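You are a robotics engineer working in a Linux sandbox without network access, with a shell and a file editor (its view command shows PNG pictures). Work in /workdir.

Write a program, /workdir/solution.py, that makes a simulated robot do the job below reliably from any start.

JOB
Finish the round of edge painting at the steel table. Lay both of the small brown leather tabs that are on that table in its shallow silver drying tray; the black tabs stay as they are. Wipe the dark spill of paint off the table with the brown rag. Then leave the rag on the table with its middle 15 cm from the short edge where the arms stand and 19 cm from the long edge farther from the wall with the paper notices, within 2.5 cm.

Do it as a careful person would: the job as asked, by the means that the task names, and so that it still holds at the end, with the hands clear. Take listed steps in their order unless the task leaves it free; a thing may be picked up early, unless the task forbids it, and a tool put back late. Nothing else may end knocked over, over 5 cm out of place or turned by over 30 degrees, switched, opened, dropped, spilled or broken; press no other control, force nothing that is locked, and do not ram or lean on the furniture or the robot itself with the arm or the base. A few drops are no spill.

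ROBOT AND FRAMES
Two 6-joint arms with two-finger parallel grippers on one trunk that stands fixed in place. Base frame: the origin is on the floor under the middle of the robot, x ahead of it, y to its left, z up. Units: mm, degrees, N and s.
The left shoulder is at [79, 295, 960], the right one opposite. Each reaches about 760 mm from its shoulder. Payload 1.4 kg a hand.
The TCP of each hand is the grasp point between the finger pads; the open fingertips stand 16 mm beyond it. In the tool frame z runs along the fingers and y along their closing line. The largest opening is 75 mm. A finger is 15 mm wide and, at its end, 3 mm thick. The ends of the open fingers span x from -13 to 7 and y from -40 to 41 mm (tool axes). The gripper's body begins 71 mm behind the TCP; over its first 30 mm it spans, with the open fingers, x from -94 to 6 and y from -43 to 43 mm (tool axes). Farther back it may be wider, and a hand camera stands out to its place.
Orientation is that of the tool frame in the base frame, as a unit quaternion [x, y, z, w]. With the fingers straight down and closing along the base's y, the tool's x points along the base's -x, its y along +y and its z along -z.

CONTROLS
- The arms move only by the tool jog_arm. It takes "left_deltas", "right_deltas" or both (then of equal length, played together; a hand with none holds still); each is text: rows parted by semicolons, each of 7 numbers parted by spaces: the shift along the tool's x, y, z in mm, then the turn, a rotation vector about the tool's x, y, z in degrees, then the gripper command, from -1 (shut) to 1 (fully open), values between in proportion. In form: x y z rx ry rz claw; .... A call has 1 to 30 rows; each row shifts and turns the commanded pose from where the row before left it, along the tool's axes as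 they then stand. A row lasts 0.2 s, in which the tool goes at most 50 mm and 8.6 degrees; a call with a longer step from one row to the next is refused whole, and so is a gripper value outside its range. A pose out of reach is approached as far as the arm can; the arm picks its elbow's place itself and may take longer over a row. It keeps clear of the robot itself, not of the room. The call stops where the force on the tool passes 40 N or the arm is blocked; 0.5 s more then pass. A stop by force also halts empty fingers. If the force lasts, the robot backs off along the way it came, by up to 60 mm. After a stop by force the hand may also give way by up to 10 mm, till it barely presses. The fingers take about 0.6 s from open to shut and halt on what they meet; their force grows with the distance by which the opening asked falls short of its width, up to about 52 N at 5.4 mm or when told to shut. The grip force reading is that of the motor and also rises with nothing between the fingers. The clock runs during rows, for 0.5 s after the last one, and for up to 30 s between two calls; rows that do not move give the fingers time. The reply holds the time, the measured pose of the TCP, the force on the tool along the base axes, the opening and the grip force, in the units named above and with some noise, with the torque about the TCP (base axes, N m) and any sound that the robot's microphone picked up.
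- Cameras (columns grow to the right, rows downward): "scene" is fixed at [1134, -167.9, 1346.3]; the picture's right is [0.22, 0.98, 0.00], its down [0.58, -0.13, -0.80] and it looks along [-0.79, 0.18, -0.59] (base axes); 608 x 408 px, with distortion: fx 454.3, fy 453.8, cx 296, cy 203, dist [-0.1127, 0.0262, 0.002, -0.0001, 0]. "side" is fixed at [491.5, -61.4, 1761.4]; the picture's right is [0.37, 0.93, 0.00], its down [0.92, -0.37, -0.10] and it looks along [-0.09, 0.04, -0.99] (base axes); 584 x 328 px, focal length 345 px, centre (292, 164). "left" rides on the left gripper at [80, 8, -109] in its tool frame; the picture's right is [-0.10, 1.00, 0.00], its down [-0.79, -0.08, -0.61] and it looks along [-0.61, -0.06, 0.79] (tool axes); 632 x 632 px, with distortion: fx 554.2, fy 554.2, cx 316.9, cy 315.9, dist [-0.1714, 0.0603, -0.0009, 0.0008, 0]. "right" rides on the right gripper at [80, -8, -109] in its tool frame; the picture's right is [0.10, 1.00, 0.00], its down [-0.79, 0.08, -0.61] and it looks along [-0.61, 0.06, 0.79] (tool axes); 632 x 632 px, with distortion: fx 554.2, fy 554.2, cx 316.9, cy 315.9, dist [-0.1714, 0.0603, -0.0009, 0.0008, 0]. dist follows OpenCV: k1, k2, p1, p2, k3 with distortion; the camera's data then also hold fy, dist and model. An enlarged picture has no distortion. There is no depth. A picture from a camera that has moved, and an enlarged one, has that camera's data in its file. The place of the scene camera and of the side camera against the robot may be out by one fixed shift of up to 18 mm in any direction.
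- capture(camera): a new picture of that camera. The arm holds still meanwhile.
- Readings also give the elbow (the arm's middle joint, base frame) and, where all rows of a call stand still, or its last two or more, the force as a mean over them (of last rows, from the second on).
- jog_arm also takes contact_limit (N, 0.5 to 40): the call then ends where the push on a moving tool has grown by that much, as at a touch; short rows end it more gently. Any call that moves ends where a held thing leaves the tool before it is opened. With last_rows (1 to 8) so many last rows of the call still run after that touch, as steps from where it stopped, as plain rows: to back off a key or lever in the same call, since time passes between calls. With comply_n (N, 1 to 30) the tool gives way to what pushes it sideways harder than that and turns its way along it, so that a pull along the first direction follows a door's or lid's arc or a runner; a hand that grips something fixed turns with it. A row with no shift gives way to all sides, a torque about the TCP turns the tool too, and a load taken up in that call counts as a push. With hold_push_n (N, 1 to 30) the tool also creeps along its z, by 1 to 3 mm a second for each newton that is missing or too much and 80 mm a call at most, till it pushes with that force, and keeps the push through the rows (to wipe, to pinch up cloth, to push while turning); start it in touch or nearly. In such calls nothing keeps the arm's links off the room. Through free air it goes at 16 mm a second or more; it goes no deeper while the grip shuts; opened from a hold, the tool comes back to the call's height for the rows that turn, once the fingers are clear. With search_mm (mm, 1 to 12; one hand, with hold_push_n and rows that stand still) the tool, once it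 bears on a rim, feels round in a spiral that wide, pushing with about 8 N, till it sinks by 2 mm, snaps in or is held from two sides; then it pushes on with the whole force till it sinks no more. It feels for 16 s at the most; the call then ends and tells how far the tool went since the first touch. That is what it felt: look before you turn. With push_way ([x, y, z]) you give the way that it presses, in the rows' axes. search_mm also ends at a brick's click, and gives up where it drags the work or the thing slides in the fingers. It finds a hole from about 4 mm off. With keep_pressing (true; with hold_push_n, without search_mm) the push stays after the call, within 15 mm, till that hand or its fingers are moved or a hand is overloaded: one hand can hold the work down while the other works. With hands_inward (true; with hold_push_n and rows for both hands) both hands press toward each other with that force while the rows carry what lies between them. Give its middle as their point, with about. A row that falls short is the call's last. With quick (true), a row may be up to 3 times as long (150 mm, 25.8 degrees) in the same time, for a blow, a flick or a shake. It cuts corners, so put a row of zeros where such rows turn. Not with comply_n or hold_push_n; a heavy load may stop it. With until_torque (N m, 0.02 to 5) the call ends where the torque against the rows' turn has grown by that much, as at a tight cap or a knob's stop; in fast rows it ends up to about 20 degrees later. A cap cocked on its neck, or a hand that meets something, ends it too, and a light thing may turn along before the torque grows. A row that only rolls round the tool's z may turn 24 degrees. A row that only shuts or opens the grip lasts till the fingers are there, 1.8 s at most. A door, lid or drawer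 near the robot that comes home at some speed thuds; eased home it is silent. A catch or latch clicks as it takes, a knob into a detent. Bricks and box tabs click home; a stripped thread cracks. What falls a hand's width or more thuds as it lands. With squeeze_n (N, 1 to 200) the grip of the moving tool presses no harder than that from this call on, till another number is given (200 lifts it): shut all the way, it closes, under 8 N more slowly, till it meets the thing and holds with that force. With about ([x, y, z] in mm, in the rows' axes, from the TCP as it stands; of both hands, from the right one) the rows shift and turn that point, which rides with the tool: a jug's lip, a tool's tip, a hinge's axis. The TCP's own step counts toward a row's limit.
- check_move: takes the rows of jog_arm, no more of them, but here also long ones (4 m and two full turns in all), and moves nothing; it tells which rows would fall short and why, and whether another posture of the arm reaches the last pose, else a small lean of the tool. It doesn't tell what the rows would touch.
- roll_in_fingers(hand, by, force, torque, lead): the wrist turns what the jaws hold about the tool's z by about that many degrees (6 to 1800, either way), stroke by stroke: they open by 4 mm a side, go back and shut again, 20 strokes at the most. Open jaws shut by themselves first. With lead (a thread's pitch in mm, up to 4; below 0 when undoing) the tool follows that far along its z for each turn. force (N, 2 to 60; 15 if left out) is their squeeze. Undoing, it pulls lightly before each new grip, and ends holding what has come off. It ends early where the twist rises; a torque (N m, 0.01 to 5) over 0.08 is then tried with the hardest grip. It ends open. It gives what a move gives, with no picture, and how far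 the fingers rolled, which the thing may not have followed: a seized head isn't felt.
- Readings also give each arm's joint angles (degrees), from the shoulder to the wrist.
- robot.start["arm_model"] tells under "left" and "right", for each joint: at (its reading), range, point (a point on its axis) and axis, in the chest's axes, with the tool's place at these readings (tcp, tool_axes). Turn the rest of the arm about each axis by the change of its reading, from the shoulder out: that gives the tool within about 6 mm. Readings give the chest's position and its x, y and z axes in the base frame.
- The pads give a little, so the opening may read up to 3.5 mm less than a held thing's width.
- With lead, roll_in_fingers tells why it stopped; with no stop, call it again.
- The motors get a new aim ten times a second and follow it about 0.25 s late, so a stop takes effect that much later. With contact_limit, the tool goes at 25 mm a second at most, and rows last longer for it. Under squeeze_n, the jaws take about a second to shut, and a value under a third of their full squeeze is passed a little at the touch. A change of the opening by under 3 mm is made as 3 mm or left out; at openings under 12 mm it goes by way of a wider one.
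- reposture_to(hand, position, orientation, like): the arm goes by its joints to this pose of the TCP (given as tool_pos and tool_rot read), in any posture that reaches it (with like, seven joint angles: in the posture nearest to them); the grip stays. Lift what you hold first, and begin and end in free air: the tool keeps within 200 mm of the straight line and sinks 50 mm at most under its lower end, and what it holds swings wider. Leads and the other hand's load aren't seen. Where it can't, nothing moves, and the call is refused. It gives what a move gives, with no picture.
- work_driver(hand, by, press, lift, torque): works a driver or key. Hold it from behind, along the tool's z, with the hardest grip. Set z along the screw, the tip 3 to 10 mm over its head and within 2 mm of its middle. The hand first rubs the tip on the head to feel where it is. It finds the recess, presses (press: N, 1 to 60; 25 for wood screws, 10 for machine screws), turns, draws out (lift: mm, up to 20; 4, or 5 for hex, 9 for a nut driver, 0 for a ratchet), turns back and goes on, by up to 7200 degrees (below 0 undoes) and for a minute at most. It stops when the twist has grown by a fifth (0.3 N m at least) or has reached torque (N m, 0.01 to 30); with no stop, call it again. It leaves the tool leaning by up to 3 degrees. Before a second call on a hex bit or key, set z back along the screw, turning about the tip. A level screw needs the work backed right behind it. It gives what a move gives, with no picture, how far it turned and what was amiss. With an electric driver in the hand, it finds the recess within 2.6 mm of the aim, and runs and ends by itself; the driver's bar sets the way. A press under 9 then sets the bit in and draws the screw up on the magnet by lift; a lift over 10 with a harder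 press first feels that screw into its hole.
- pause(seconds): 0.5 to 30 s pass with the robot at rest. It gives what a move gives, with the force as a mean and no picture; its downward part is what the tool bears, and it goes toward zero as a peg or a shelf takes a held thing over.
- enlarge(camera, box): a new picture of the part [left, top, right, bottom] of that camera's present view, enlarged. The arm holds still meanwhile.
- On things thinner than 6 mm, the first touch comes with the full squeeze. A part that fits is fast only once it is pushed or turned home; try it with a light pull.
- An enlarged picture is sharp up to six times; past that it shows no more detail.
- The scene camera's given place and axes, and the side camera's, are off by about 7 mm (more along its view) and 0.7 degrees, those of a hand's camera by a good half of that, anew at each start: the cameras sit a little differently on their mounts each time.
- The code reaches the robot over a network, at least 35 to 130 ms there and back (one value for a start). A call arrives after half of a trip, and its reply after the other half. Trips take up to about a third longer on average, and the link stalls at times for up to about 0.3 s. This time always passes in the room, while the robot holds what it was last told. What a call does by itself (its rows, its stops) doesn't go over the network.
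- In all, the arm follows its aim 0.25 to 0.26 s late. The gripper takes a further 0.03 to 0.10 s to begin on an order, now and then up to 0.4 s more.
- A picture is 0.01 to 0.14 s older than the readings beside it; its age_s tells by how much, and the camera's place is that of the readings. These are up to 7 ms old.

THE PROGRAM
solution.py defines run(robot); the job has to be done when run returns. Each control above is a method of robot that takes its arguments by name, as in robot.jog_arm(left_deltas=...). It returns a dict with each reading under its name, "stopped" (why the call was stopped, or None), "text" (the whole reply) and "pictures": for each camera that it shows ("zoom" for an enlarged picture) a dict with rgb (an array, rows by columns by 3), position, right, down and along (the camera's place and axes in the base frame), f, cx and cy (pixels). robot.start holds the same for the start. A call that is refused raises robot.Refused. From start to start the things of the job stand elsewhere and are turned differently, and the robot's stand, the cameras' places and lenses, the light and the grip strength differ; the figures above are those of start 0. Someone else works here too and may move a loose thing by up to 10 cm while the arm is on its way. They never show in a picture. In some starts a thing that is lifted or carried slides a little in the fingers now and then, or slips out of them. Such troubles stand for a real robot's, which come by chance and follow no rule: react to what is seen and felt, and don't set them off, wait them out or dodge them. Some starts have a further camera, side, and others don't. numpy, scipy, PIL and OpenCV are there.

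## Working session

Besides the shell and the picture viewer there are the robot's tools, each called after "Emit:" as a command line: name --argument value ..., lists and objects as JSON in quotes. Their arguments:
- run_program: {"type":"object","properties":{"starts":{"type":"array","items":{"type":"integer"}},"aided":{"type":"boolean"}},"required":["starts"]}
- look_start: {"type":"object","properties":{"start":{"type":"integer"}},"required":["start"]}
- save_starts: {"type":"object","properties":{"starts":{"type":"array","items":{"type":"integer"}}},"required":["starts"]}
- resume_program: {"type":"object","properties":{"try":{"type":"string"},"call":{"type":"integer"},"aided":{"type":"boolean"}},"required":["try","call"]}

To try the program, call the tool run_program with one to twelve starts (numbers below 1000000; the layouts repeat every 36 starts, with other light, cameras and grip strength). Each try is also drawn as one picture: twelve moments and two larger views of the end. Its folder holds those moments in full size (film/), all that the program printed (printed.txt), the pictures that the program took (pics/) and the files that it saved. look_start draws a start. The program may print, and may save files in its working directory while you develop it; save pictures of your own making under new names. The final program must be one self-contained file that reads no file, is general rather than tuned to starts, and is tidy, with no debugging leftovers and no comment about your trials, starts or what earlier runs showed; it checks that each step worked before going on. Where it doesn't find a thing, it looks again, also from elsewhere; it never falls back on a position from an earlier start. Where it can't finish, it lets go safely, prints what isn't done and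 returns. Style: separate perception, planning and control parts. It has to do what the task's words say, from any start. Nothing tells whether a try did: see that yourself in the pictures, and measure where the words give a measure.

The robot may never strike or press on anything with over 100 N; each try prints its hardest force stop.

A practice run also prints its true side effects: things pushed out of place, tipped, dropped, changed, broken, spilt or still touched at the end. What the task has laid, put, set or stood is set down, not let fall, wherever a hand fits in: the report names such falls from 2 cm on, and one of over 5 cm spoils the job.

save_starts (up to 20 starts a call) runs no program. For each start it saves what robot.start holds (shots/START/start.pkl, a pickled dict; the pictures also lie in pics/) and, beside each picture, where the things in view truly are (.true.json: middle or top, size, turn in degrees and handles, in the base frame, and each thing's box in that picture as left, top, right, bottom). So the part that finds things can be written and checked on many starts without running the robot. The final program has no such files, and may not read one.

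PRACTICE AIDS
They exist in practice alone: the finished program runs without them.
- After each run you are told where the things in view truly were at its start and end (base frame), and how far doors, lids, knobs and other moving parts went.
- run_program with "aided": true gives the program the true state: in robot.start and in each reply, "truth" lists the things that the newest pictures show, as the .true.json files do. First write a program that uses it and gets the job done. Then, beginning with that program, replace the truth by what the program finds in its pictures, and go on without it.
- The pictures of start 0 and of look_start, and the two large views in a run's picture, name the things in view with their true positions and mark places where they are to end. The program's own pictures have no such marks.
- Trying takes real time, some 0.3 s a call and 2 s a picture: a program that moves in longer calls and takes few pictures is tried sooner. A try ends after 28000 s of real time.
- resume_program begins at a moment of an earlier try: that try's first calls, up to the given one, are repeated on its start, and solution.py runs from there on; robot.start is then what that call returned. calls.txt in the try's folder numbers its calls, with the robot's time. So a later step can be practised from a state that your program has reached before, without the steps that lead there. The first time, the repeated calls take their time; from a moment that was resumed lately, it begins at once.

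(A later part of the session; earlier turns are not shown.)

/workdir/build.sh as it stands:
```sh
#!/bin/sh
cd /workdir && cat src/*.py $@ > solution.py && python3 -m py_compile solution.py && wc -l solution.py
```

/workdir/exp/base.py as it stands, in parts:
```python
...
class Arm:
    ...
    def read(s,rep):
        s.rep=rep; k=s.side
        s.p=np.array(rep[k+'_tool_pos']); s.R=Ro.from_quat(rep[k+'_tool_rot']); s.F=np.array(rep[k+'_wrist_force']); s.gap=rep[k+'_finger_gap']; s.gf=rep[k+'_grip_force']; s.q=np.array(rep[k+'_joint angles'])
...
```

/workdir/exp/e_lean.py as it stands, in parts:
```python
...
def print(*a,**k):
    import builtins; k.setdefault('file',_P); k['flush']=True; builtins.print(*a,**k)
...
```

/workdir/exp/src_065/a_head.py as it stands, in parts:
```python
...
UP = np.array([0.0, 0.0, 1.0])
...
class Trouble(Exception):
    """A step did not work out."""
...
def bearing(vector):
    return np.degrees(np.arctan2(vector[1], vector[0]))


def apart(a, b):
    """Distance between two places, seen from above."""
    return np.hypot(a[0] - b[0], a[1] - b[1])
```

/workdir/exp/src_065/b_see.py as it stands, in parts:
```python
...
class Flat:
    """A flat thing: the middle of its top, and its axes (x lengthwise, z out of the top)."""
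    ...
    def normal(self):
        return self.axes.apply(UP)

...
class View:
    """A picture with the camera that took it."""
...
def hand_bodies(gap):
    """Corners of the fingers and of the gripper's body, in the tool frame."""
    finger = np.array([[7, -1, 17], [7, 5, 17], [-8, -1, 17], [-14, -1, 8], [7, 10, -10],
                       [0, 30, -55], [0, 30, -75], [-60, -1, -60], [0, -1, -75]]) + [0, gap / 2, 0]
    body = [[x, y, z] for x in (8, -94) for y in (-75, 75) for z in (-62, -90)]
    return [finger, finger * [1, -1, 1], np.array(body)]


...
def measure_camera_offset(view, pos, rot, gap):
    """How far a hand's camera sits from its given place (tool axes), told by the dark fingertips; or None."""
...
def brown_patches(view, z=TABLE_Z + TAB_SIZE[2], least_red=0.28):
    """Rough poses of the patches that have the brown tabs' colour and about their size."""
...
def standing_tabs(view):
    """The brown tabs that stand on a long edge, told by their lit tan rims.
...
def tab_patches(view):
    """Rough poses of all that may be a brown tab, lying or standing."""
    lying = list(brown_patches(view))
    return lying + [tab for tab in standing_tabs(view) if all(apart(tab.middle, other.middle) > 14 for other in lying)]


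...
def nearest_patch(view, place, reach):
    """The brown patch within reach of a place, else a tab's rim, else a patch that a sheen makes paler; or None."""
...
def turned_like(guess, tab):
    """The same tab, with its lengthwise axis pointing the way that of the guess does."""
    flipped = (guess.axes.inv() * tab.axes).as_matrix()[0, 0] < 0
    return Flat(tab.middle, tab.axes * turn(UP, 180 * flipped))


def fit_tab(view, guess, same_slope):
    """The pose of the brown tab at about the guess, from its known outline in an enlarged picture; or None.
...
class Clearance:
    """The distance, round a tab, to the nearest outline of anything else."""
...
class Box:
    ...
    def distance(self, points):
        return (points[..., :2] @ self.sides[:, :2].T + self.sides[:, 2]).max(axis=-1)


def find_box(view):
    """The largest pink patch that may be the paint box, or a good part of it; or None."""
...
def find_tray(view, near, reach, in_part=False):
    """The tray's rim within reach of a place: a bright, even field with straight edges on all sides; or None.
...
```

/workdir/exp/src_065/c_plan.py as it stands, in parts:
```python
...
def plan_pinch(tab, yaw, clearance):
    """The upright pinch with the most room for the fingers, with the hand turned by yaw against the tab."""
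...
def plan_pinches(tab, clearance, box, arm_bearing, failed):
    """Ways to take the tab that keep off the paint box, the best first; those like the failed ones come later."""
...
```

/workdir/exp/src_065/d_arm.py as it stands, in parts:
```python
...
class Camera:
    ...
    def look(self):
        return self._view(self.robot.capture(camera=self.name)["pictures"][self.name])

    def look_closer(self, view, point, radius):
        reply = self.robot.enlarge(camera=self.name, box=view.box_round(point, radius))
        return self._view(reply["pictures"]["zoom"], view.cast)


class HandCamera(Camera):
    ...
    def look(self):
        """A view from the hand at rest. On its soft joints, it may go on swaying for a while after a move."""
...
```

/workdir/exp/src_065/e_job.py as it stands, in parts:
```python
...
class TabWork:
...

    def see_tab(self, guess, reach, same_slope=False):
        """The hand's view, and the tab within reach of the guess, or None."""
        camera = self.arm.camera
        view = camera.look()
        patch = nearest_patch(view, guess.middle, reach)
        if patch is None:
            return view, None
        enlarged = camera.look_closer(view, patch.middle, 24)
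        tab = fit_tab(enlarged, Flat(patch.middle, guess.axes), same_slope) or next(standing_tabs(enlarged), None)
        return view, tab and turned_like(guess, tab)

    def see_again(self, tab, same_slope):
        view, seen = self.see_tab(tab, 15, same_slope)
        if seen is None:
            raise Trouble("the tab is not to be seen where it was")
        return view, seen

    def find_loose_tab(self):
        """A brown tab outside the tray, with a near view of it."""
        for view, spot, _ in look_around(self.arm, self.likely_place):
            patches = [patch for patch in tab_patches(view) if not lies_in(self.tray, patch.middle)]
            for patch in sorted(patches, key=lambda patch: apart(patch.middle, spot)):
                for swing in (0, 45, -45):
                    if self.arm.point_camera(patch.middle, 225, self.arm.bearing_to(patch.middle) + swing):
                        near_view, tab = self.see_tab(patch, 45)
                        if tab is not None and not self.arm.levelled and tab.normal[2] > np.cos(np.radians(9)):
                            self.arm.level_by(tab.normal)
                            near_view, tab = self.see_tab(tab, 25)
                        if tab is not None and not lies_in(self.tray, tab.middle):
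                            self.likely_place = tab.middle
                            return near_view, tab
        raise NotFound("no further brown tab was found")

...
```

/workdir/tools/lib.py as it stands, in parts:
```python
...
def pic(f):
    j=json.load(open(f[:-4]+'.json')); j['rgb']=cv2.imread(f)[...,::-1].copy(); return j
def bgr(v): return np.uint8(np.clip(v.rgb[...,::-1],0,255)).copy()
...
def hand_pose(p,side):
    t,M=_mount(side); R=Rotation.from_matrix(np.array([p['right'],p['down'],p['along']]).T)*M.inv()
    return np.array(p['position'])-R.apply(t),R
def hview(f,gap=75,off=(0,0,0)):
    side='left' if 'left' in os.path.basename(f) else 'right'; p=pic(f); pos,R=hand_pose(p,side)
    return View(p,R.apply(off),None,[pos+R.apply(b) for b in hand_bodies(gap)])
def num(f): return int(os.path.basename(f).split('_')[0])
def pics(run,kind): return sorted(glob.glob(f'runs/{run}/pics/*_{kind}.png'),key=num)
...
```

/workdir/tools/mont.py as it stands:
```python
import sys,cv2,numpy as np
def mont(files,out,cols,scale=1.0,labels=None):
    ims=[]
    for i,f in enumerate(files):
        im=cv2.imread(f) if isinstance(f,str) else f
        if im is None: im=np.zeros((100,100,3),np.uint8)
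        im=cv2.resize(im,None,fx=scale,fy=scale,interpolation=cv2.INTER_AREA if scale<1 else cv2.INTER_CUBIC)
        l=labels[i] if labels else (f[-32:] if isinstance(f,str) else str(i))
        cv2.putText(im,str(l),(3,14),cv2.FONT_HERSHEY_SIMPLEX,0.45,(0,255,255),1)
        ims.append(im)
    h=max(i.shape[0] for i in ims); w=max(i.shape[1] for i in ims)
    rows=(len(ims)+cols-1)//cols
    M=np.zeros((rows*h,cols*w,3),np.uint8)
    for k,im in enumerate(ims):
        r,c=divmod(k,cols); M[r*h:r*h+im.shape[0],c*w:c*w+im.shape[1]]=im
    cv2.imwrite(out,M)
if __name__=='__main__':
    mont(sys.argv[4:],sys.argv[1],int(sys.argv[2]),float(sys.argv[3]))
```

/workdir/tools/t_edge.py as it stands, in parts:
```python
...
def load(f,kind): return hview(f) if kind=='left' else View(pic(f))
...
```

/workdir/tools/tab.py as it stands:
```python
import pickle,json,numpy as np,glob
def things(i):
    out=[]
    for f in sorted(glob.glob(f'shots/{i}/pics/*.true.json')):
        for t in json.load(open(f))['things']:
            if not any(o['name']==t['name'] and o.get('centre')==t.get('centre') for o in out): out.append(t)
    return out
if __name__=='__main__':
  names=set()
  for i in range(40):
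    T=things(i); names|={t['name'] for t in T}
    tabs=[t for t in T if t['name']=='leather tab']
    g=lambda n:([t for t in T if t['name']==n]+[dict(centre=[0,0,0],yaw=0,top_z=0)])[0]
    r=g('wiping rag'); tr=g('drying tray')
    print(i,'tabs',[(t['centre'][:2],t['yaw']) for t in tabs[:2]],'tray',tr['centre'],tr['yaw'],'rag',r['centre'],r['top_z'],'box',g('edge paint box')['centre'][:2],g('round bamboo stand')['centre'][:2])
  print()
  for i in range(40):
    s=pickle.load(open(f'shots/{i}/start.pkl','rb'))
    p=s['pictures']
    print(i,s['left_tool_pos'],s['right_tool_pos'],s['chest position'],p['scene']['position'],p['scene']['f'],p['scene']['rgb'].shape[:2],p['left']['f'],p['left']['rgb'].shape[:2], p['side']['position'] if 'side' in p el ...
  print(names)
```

```bash
cd /workdir && python3 - <<'EOF'
exec(open('/workdir/tools/lib.py').read())
for run,lo in (('066_start14111',170),('066_start13667',100)):
  for f in pics(run,'right'):
    if lo<num(f)<lo+200 :
        pos,R=hand_pose(json.load(open(f[:-4]+'.json')),'right')
        if pos[2]<1000: print(num(f),pos.round(),'yaw',round(bearing(R.apply([-1,0,0]))),'lean',round(np.degrees(np.arccos(-R.apply(UP)[2]))),end=' | ')
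  print()
EOF
sed -n 160,200p runs/066_start14111/calls.txt | awk '{printf "%s:%s ",$1,$4}'
```

```text
172 [ 547. -172.  910.] yaw 16 lean 22 | 174 [ 547. -172.  910.] yaw 16 lean 22 | 178 [ 345. -285.  945.] yaw 4 lean 3 | 180 [ 345. -285.  945.] yaw 4 lean 3 | 183 [378. -82. 853.] yaw 34 lean 3 | 185 [378. -82. 853.] yaw 34 lean 3 | 190 [379. -82. 848.] yaw 79 lean 4 | 192 [379. -82. 848.] yaw 79 lean 4 | 196 [ 345. -187.  972.] yaw 22 lean 3 | 198 [ 345. -187.  972.] yaw 22 lean 3 | 202 [379. -87. 817.] yaw 85 lean 23 | 204 [380. -87. 817.] yaw 85 lean 23 | 215 [397. -86. 785.] yaw 93 lean 20 | 217 [397. -86. 785.] yaw 93 lean 20 | 219 [397. -86. 785.] yaw 93 lean 20 | 240 [394. -89. 802.] yaw 93 lean 21 | 242 [394. -89. 802.] yaw 93 lean 21 | 286 [ 486. -248.  931.] yaw 8 lean 11 | 288 [ 486. -248.  931.] yaw 8 lean 11 | 
107 [ 523. -252.  922.] yaw 6 lean 17 | 109 [ 523. -252.  922.] yaw 6 lean 17 | 113 [425. -50. 946.] yaw 34 lean 7 | 116 [425. -50. 946.] yaw 34 lean 7 | 119 [437. -82. 859.] yaw 30 lean 1 | 121 [437. -82. 859.] yaw 30 lean 1 | 126 [ 392. -179.  972.] yaw 20 lean 1 | 128 [ 392. -179.  973.] yaw 20 lean 1 | 132 [425. -82. 821.] yaw 127 lean 7 | 134 [425. -82. 820.] yaw 127 lean 7 | 146 [424. -80. 779.] yaw 128 lean 6 | 148 [424. -80. 779.] yaw 128 lean 6 | 170 [420. -84. 803.] yaw 128 lean 6 | 172 [421. -84. 803.] yaw 128 lean 6 | 217 [ 530. -250.  922.] yaw 6 lean 18 | 220 [ 530. -250.  922.] yaw 6 lean 18 | 225 [ 530. -252.  940.] yaw 5 lean 12 | 227 [ 530. -252.  940.] yaw 5 lean 12 | 233 [ 563. -281.  931.] yaw 2 lean 18 | 235 [ 563. -281.  931.] yaw 2 lean 18 | 239 [ 464. -281.  940.] yaw 2 lean 6 | 242 [ 464. -281.  940.] yaw 2 lean 6 | 249 [ 545. -171.  920.] yaw 14 lean 24 | 251 [ 545. -171.  920.] yaw 14 lean 24 | 255 [ 462. -159.  947.] yaw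 19 lean 6 | 257 [ 463. -159.  947.] yaw 19 lean 6 | 260 [439. -86. 857.] yaw 29 lean 1 | 263 [439. -86. 857.] yaw 29 lean 1 | 267 [ 390. -183.  975.] yaw 19 lean 1 | 269 [ 390. -183.  975.] yaw 19 lean 1 | 272 [442. -84. 820.] yaw 1 lean 6 | 274 [443. -84. 820.] yaw 1 lean 6 | 285 [439. -84. 779.] yaw 1 lean 6 | 287 [439. -84. 779.] yaw 1 lean 6 | 
160:capture 161:check_move 162:jog_arm 163:capture 164:pause 165:capture 166:enlarge 167:check_move 168:jog_arm 169:capture 170:pause 171:capture 172:enlarge 173:check_move 174:jog_arm 175:capture 176:pause 177:capture 178:check_move 179:jog_arm 180:capture 181:pause 182:capture 183:enlarge 184:jog_arm 185:jog_arm 186:jog_arm 187:jog_arm 188:jog_arm 189:jog_arm 190:jog_arm 191:jog_arm 192:capture 193:pause 194:capture 195:pause 196:capture 197:enlarge 198:jog_arm 199:jog_arm 200:jog_arm 
```

```bash
cd /workdir && python3 - <<'EOF'
exec(open('/workdir/tools/lib.py').read())
D='runs/066_start14111/pics/'
ims=[cv2.resize(cv2.imread(D+f+'.png'),(420,420)) for f in ('185_right','186_zoom','192_right','193_zoom','198_right','204_right','219_right','242_right')]
cv2.imwrite('view/a.png',np.vstack([np.hstack(ims[:4]),np.hstack(ims[4:])]))
for r,z in (('185','186'),('192','193'),('204','205')):
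    v=hview(D+r+'_right.png'); zv=View(pic(D+z+'_zoom.png'),0,v.cast)
    p=nearest_patch(v,np.array([392,-85,752.]),45); t=fit_tab(zv,p,False)
    print(r,p.middle,None if t is None else (t.middle,np.degrees(t.normal[:2]),bearing(t.axes.apply([1,0,0]))))
    if t is not None:
        cl=Clearance(v,t); box=find_box(hview(D+'198_right.png'))
        for q in plan_pinches(t,cl,box,33,[])[:4]: print('   ',q.yaw,q.lean,round(q.merit,1),q.gap)
        print('   ',[round(plan_pinch(t,y,cl).merit,1) for y in (0,90)])
EOF
```

```text
185 [394.57 -92.22 752.  ] (array([393.53, -92.63, 756.15]), array([1.62, 2.42]), np.float64(-87.18078887980798))
    90 0 1.4 37.0
    90 -6 1.3 37.0
    90 6 1.2 37.0
    90 -12 1.0 37.0
    [np.float64(-6.0), np.float64(1.5)]
192 [396.46 -87.71 752.  ] (array([395.99, -88.87, 756.61]), array([1.13, 2.23]), np.float64(-86.93902097831172))
    90 0 1.4 37.0
    90 -6 1.3 37.0
    90 6 1.3 37.0
    90 -12 1.0 37.0
    [np.float64(-6.0), np.float64(1.5)]
204 [399.62 -87.37 752.  ] (array([398.22, -88.52, 758.99]), array([1.31, 3.63]), np.float64(-87.46314248010563))
    90 0 1.4 37.0
    90 -6 1.3 37.0
    90 6 1.2 37.0
    90 -12 1.0 37.0
    [np.float64(-6.0), np.float64(1.5)]
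```

View /workdir/view/a.png

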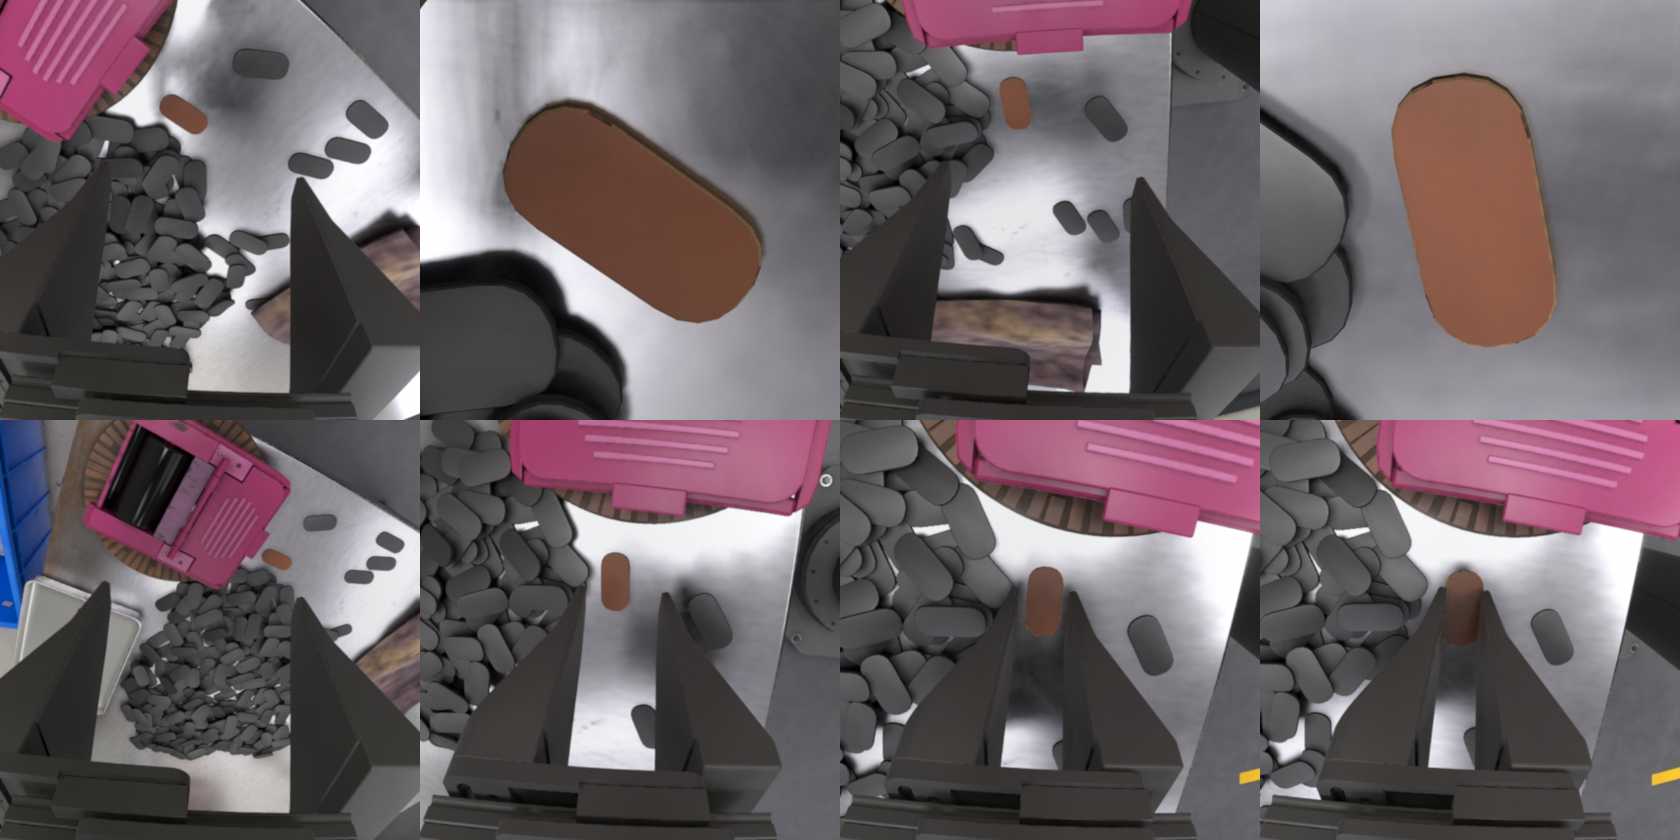

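```bash
cd /workdir && ls runs/066_start14111/pics | grep png | head -24 | tr '\n' ' '; cat > tools/replay.py <<'EOF'
exec(open('/workdir/tools/lib.py').read())
def oview(f,gap,off,tilt,cast=None,src=None):
    p=pic(f); pos,R=hand_pose(pic(src or f),'right'); R=tilt*R
    q={a:tilt.apply(p[a]) for a in ('right','down','along')}; q['position']=pos+tilt.apply(p['position']-pos)
    return View({**p,**q},R.apply(off),cast,[pos+R.apply(b) for b in hand_bodies(gap)])
def calib(run):
    I=Rotation.identity(); off=None
    for f in pics(run,'right')[1:12]:
        pos,R=hand_pose(pic(f),'right')
        if pos[2]<840: last=f
        elif 'last' in dir(): break
    pos,R=hand_pose(pic(last),'right'); off=measure_camera_offset(oview(last,45,np.zeros(3),I),pos,R,45)
    z=pics(run,'zoom')[0]; f=[f for f in pics(run,'right') if num(f)<num(z)][-1]
    v=oview(f,75,off,I); zv=oview(z,75,off,I,v.cast,f); p=list(brown_patches(zv))[0]; t=fit_tab(zv,p,False)
    return off,Rotation.align_vectors([UP],[t.normal])[0],t
EOF
python3 - <<'EOF'
exec(open('/workdir/tools/replay.py').read())
run='066_start14111'; D='runs/'+run+'/pics/'
off,tilt,t=calib(run); print('off',off,'tilt',tilt.as_rotvec(degrees=True),t.middle)
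for b in ('180','198'):
    box=find_box(oview(D+b+'_right.png',75,off,tilt)); print(box.middle,box.area)
for r,z,g in (('185','186',75),('192','193',75),('204','205',31)):
    v=oview(D+r+'_right.png',g,off,tilt); zv=oview(D+z+'_zoom.png',g,off,tilt,v.cast,D+r+'_right.png')
    p=nearest_patch(v,np.array([392,-85,752.]),45); t=fit_tab(zv,p,False)
    print(r,p.middle,None if t is None else (t.middle,np.degrees(t.normal[:2]),bearing(t.axes.apply([1,0,0]))))
    if t is not None:
        cl=Clearance(v,t); print(box.distance(t.middle))
        for q in plan_pinches(t,cl,box,33,[])[:4]: print('   ',q.yaw,q.lean,round(q.merit,1),q.gap)
        print('   ',[round(plan_pinch(t,y,cl).merit,1) for y in (0,90)])
EOF
```

```text
000_left.png 000_right.png 000_scene.png 000_side.png 002_scene.png 008_right.png 010_right.png 013_right.png 015_right.png 020_right.png 022_right.png 026_right.png 028_right.png 029_zoom.png 030_right.png 032_right.png 033_zoom.png 038_right.png 040_right.png 044_scene.png 045_side.png 048_right.png 050_right.png 054_right.png off [1.24 2.09 0.79] tilt [ 2.46 -1.07  0.  ] [422.91 -23.07 755.88]
[ 354.45 -185.85  750.  ] 13724.0
[ 365.46 -178.35  750.  ] 13154.000000000002
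185 [393.96 -86.96 752.  ] (array([393.15, -87.43, 755.29]), array([ 0.55, -0.04]), np.float64(-87.20439083009126))
41.37310389973258
    90 -6 1.1 37.0
    90 -12 1.0 37.0
    90 0 0.8 37.0
    90 -18 0.5 37.0
    [np.float64(-6.0), np.float64(1.5)]
192 [395.89 -84.6  752.  ] (array([395.4 , -85.8 , 755.95]), array([ 0.06, -0.22]), np.float64(-86.95930397462287))
43.45592866460319
    90 0 1.4 37.0
    90 -6 1.3 37.0
    90 -12 1.0 37.0
    90 6 0.9 37.0
    [np.float64(-6.0), np.float64(1.5)]
204 [398.76 -86.01 752.  ] (array([397.33, -87.42, 758.45]), array([0.24, 1.18]), np.float64(-87.51177370357253))
42.28833671944468
    90 0 1.4 37.0
    90 -6 1.3 37.0
    90 6 1.3 37.0
    90 -12 1.0 37.0
    [np.float64(-6.0), np.float64(1.5)]
```

```bash
cd /workdir && python3 - <<'EOF'
exec(open('/workdir/tools/replay.py').read())
run='066_start14111'; D='runs/'+run+'/pics/'
off,tilt,t=calib(run)
ps=tab_patches(oview(D+'180_right.png',75,off,tilt)); print([(p.middle,round(bearing(p.axes.apply([1,0,0])))) for p in ps])
g=min(ps,key=lambda p:apart(p.middle,[392,-85]))
for r,z in (('185','186'),('192','193')):
    v=oview(D+r+'_right.png',75,off,tilt); zv=oview(D+z+'_zoom.png',75,off,tilt,v.cast,D+r+'_right.png')
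    p=nearest_patch(v,g.middle,45); t=fit_tab(zv,Flat(p.middle,g.axes),False)
    print(r,p.middle,round(bearing(p.axes.apply([1,0,0]))),None if t is None else (t.middle,np.degrees(np.arcsin(t.normal[:2])),bearing(t.axes.apply([1,0,0]))))
EOF
```

```text
[(array([ 537.42, -235.3 ,  752.  ]), 8), (array([378.82, -78.86, 752.  ]), 17)]
185 [393.96 -86.96 752.  ] -87 None
192 [395.89 -84.6  752.  ] -87 (array([395.38, -86.43, 755.59]), array([-10.98, -39.62]), np.float64(100.18366185459682))
```

```bash
cd /workdir && python3 - <<'EOF'
s=open('src/e_job.py').read()
old=s[s.index('    def see_tab(self'):s.index('        if seen is None:\n            raise Trouble("the tab is not to be seen')]
new='''    def see_tab(self, place, reach, known_axes=None, same_slope=False):
        """The hand's view, and the tab within reach of a place, or None."""
        camera = self.arm.camera
        view = camera.look()
        patch = nearest_patch(view, place, reach)
        if patch is None:
            return view, None
        guess = patch if known_axes is None else Flat(patch.middle, known_axes)
        enlarged = camera.look_closer(view, patch.middle, 24)
        tab = fit_tab(enlarged, guess, same_slope) or next(standing_tabs(enlarged), None)
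        return view, tab and turned_like(guess, tab)

    def see_again(self, tab, same_slope):
        view, seen = self.see_tab(tab.middle, 15, tab.axes, same_slope)
'''
s=s.replace(old,new)
for a,b in (('self.see_tab(patch, 45)','self.see_tab(patch.middle, 45)'),('self.see_tab(tab, 25)','self.see_tab(tab.middle, 25)')):
    assert s.count(a)==1; s=s.replace(a,b)
open('src/e_job.py','w').write(s)
EOF
grep -n "see_tab" src/e_job.py; python3 - <<'EOF'
exec(open('/workdir/tools/lib.py').read())
run='066_start13223'
for side in ('right','left'):
  last=None
  for f in pics(run,side)[1:]:
    pos,R=hand_pose(json.load(open(f[:-4]+'.json')),side)
    if last is None or np.linalg.norm(pos-last)>3: print(num(f),np.int32(pos).tolist(),end=' ')
    last=pos
  print()
print([num(f) for f in pics(run,'zoom')])
EOF
```

```text
96:    def see_tab(self, place, reach, known_axes=None, same_slope=False):
109:        view, seen = self.see_tab(tab.middle, 15, tab.axes, same_slope)
121:                        near_view, tab = self.see_tab(patch.middle, 45)
124:                            near_view, tab = self.see_tab(tab.middle, 25)
7 [523, -263, 937] 13 [582, -257, 839] 20 [353, -28, 951] 26 [458, -30, 855] 39 [527, -258, 938] 51 [372, -207, 975] 56 [382, -193, 979] 65 [478, -20, 824] 80 [473, -18, 780] 105 [471, -20, 799] 157 [536, -252, 926] 165 [524, -253, 929] 173 [560, -286, 931] 180 [464, -286, 939] 189 [546, -172, 915] 196 [465, -163, 942] 201 [425, -88, 858] 207 [386, -187, 970] 213 [431, -87, 819] 227 [430, -88, 782] 250 [430, -90, 800] 276 [658, -244, 805] 316 [654, -245, 801] 318 [657, -244, 805] 358 [656, -245, 801] 389 [513, -259, 926] 
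397 [427, 245, 945] 405 [463, 307, 919] 410 [466, 177, 917] 416 [406, 139, 971] 422 [410, 137, 966] 427 [491, 125, 822] 479 [459, 301, 913] 485 [460, 171, 924] 494 [324, 369, 1018] 499 [428, 354, 979] 504 [489, 355, 827] 535 [344, 283, 1017] 
[29, 34, 68, 83, 204, 216, 230]
```

```bash
cd /workdir && sed -n 232,372p runs/066_start13223/calls.txt | awk '{print $4}' | uniq -c | awk '{printf "%s×%s ",$2,$1}'; echo; ls runs/066_start13223/pics | grep png | awk -F_ '$1>250 && $1<390' | tr '\n' ' '; python3 - <<'EOF'
exec(open('/workdir/tools/lib.py').read())
D='runs/066_start13223/pics/'
fs=[f for f in sorted(glob.glob(D+'*.png'),key=num) if 262<num(f)<362]
ims=[]
for f in fs:
    v=hview(f,15) if 'right' in f else View(pic(f))
    t=find_tray(v,np.array([650,-245,766.]),130,in_part='right' in f)
    print(num(f),os.path.basename(f),None if t is None else t.middle.round())
    im=bgr(v); ims.append(cv2.resize(im,(int(im.shape[1]*300/im.shape[0]),300)))
cv2.imwrite('view/a.png',np.hstack(ims[:4]))
EOF
```

```text
check_move×15 jog_arm×1 capture×3 pause×1 capture×1 check_move×13 jog_arm×1 capture×1 check_move×19 jog_arm×1 capture×3 pause×1 capture×1 pause×1 capture×1 check_move×13 jog_arm×1 capture×1 check_move×19 jog_arm×1 capture×3 pause×1 capture×1 jog_arm×22 check_move×3 jog_arm×1 capture×1 pause×1 capture×1 jog_arm×1 capture×1 check_move×1 jog_arm×1 capture×1 pause×1 capture×2 pause×1 
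252_right.png 274_scene.png 275_side.png 276_right.png 278_right.png 293_scene.png 314_scene.png 315_side.png 316_right.png 318_right.png 320_right.png 335_scene.png 356_scene.png 357_side.png 358_right.png 360_right.png 389_right.png 274 274_scene.png None
275 275_side.png None
276 276_right.png [ 610. -254.  766.]
278 278_right.png [ 610. -254.  766.]
293 293_scene.png [ 627. -256.  766.]
314 314_scene.png None
315 315_side.png None
316 316_right.png [ 625. -251.  766.]
318 318_right.png [ 609. -254.  766.]
320 320_right.png [ 607. -252.  766.]
335 335_scene.png [ 626. -257.  766.]
356 356_scene.png None
357 357_side.png None
358 358_right.png [ 607. -250.  766.]
360 360_right.png [ 607. -252.  766.]
```

View /workdir/view/a.png

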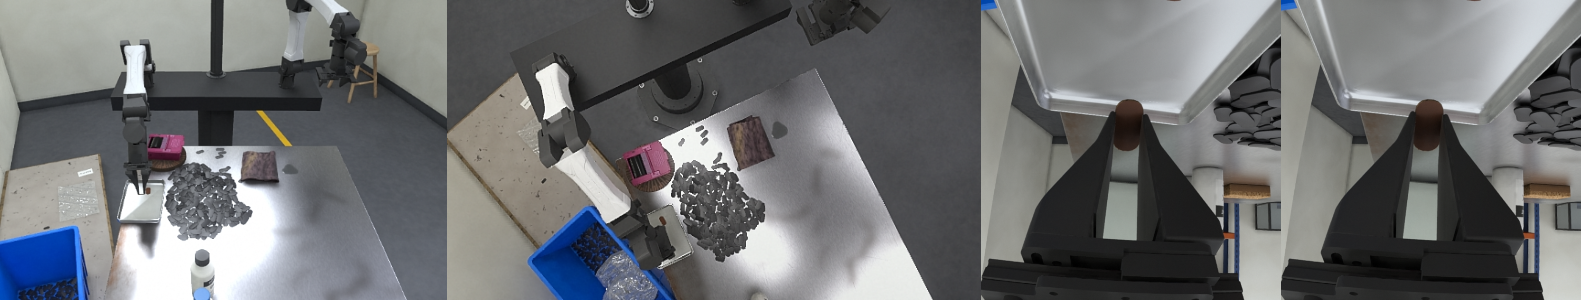

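```bash
cd /workdir && ./build.sh && awk 'length>120' solution.py | wc -l && cp solution.py exp/final_067.py && rm -rf exp/src_067 && cp -r src exp/src_067; grep -n "#" solution.py | cut -c1-170; python3 -c "print([(s,s%36) for s in range(15010,15010+12*111,111)])"
```

```text
1357 solution.py
0
17:TAB_FACE = (31.1, 14.98, 6.7)           # length, width and corner radius inside the bevel
21:RAG_PLACE = {180: 150.0, 90: 190.0}     # bearing of a table edge (the arms', the one away from the wall): distance
24:CLEAR_Z = TABLE_Z + 100.0               # from here up, a hand passes over all that is on the table
26:FINGERTIP = np.array([0.0, 0.0, 16.0])  # between the fingertips, in the tool frame
27:FINGER_OUTLINE = np.array([             # of one fingertip as its hand's camera sees it, from the pad out
32:FULL_SQUEEZE = 200.0                    # N; more than the gripper has
64:# ---------------------------------------------------------------- perception
314:    tones = np.float32(np.dstack([r - b, (r + b) / 2 - g]))     # the second tells the face from its tan bevel
355:        self.edges = (labels > 0) & (np.bincount(labels.ravel())[labels] * self.STEP ** 2 > 3.5)     # no specks
397:    best, unseen = (0.25, 0.3) if in_part else (0.65, 0.0)     # the least score, and that of what is out of sight
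430:    whole: bool         # nothing of it is hidden or cut off
559:# ------------------------------------------------------------------ planning
563:FINGER_MARGIN = 9.0     # by which the hulls of a finger and of the paint box together are wider than the two
612:    yaw: float          # of the hand against the tab
613:    spot: np.ndarray    # of the middle between the fingertips, in the tab's axes
615:    width: float        # of the tab between the fingers
732:# ------------------------------------------------------------------- control
791:        self.hidden_tilt = Rotation.identity()      # turns the hand as it is read into the hand as it is
978:        if on_edge:     # stroke it over with one finger, so that it lies flat
990:        clear = self.pos + 2.5 * UP     # fingers that open while they press drag along what is under them
1007:    CARRY_HEIGHT = 38.0     # of the fingertips over the table
1008:    FIRST_SQUEEZE = 4.0     # N; a harder first touch may flick the tab away
1015:        self.pinches_tried = []     # (the tab's place, the hand's orientation)
1220:    PUSH = 8.0      # N
1221:    TRAIL = 6.0     # how far the dragged rag stays behind the aim
[(15010, 34), (15121, 1), (15232, 4), (15343, 7), (15454, 10), (15565, 13), (15676, 16), (15787, 19), (15898, 22), (16009, 25), (16120, 28), (16231, 31)]
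```

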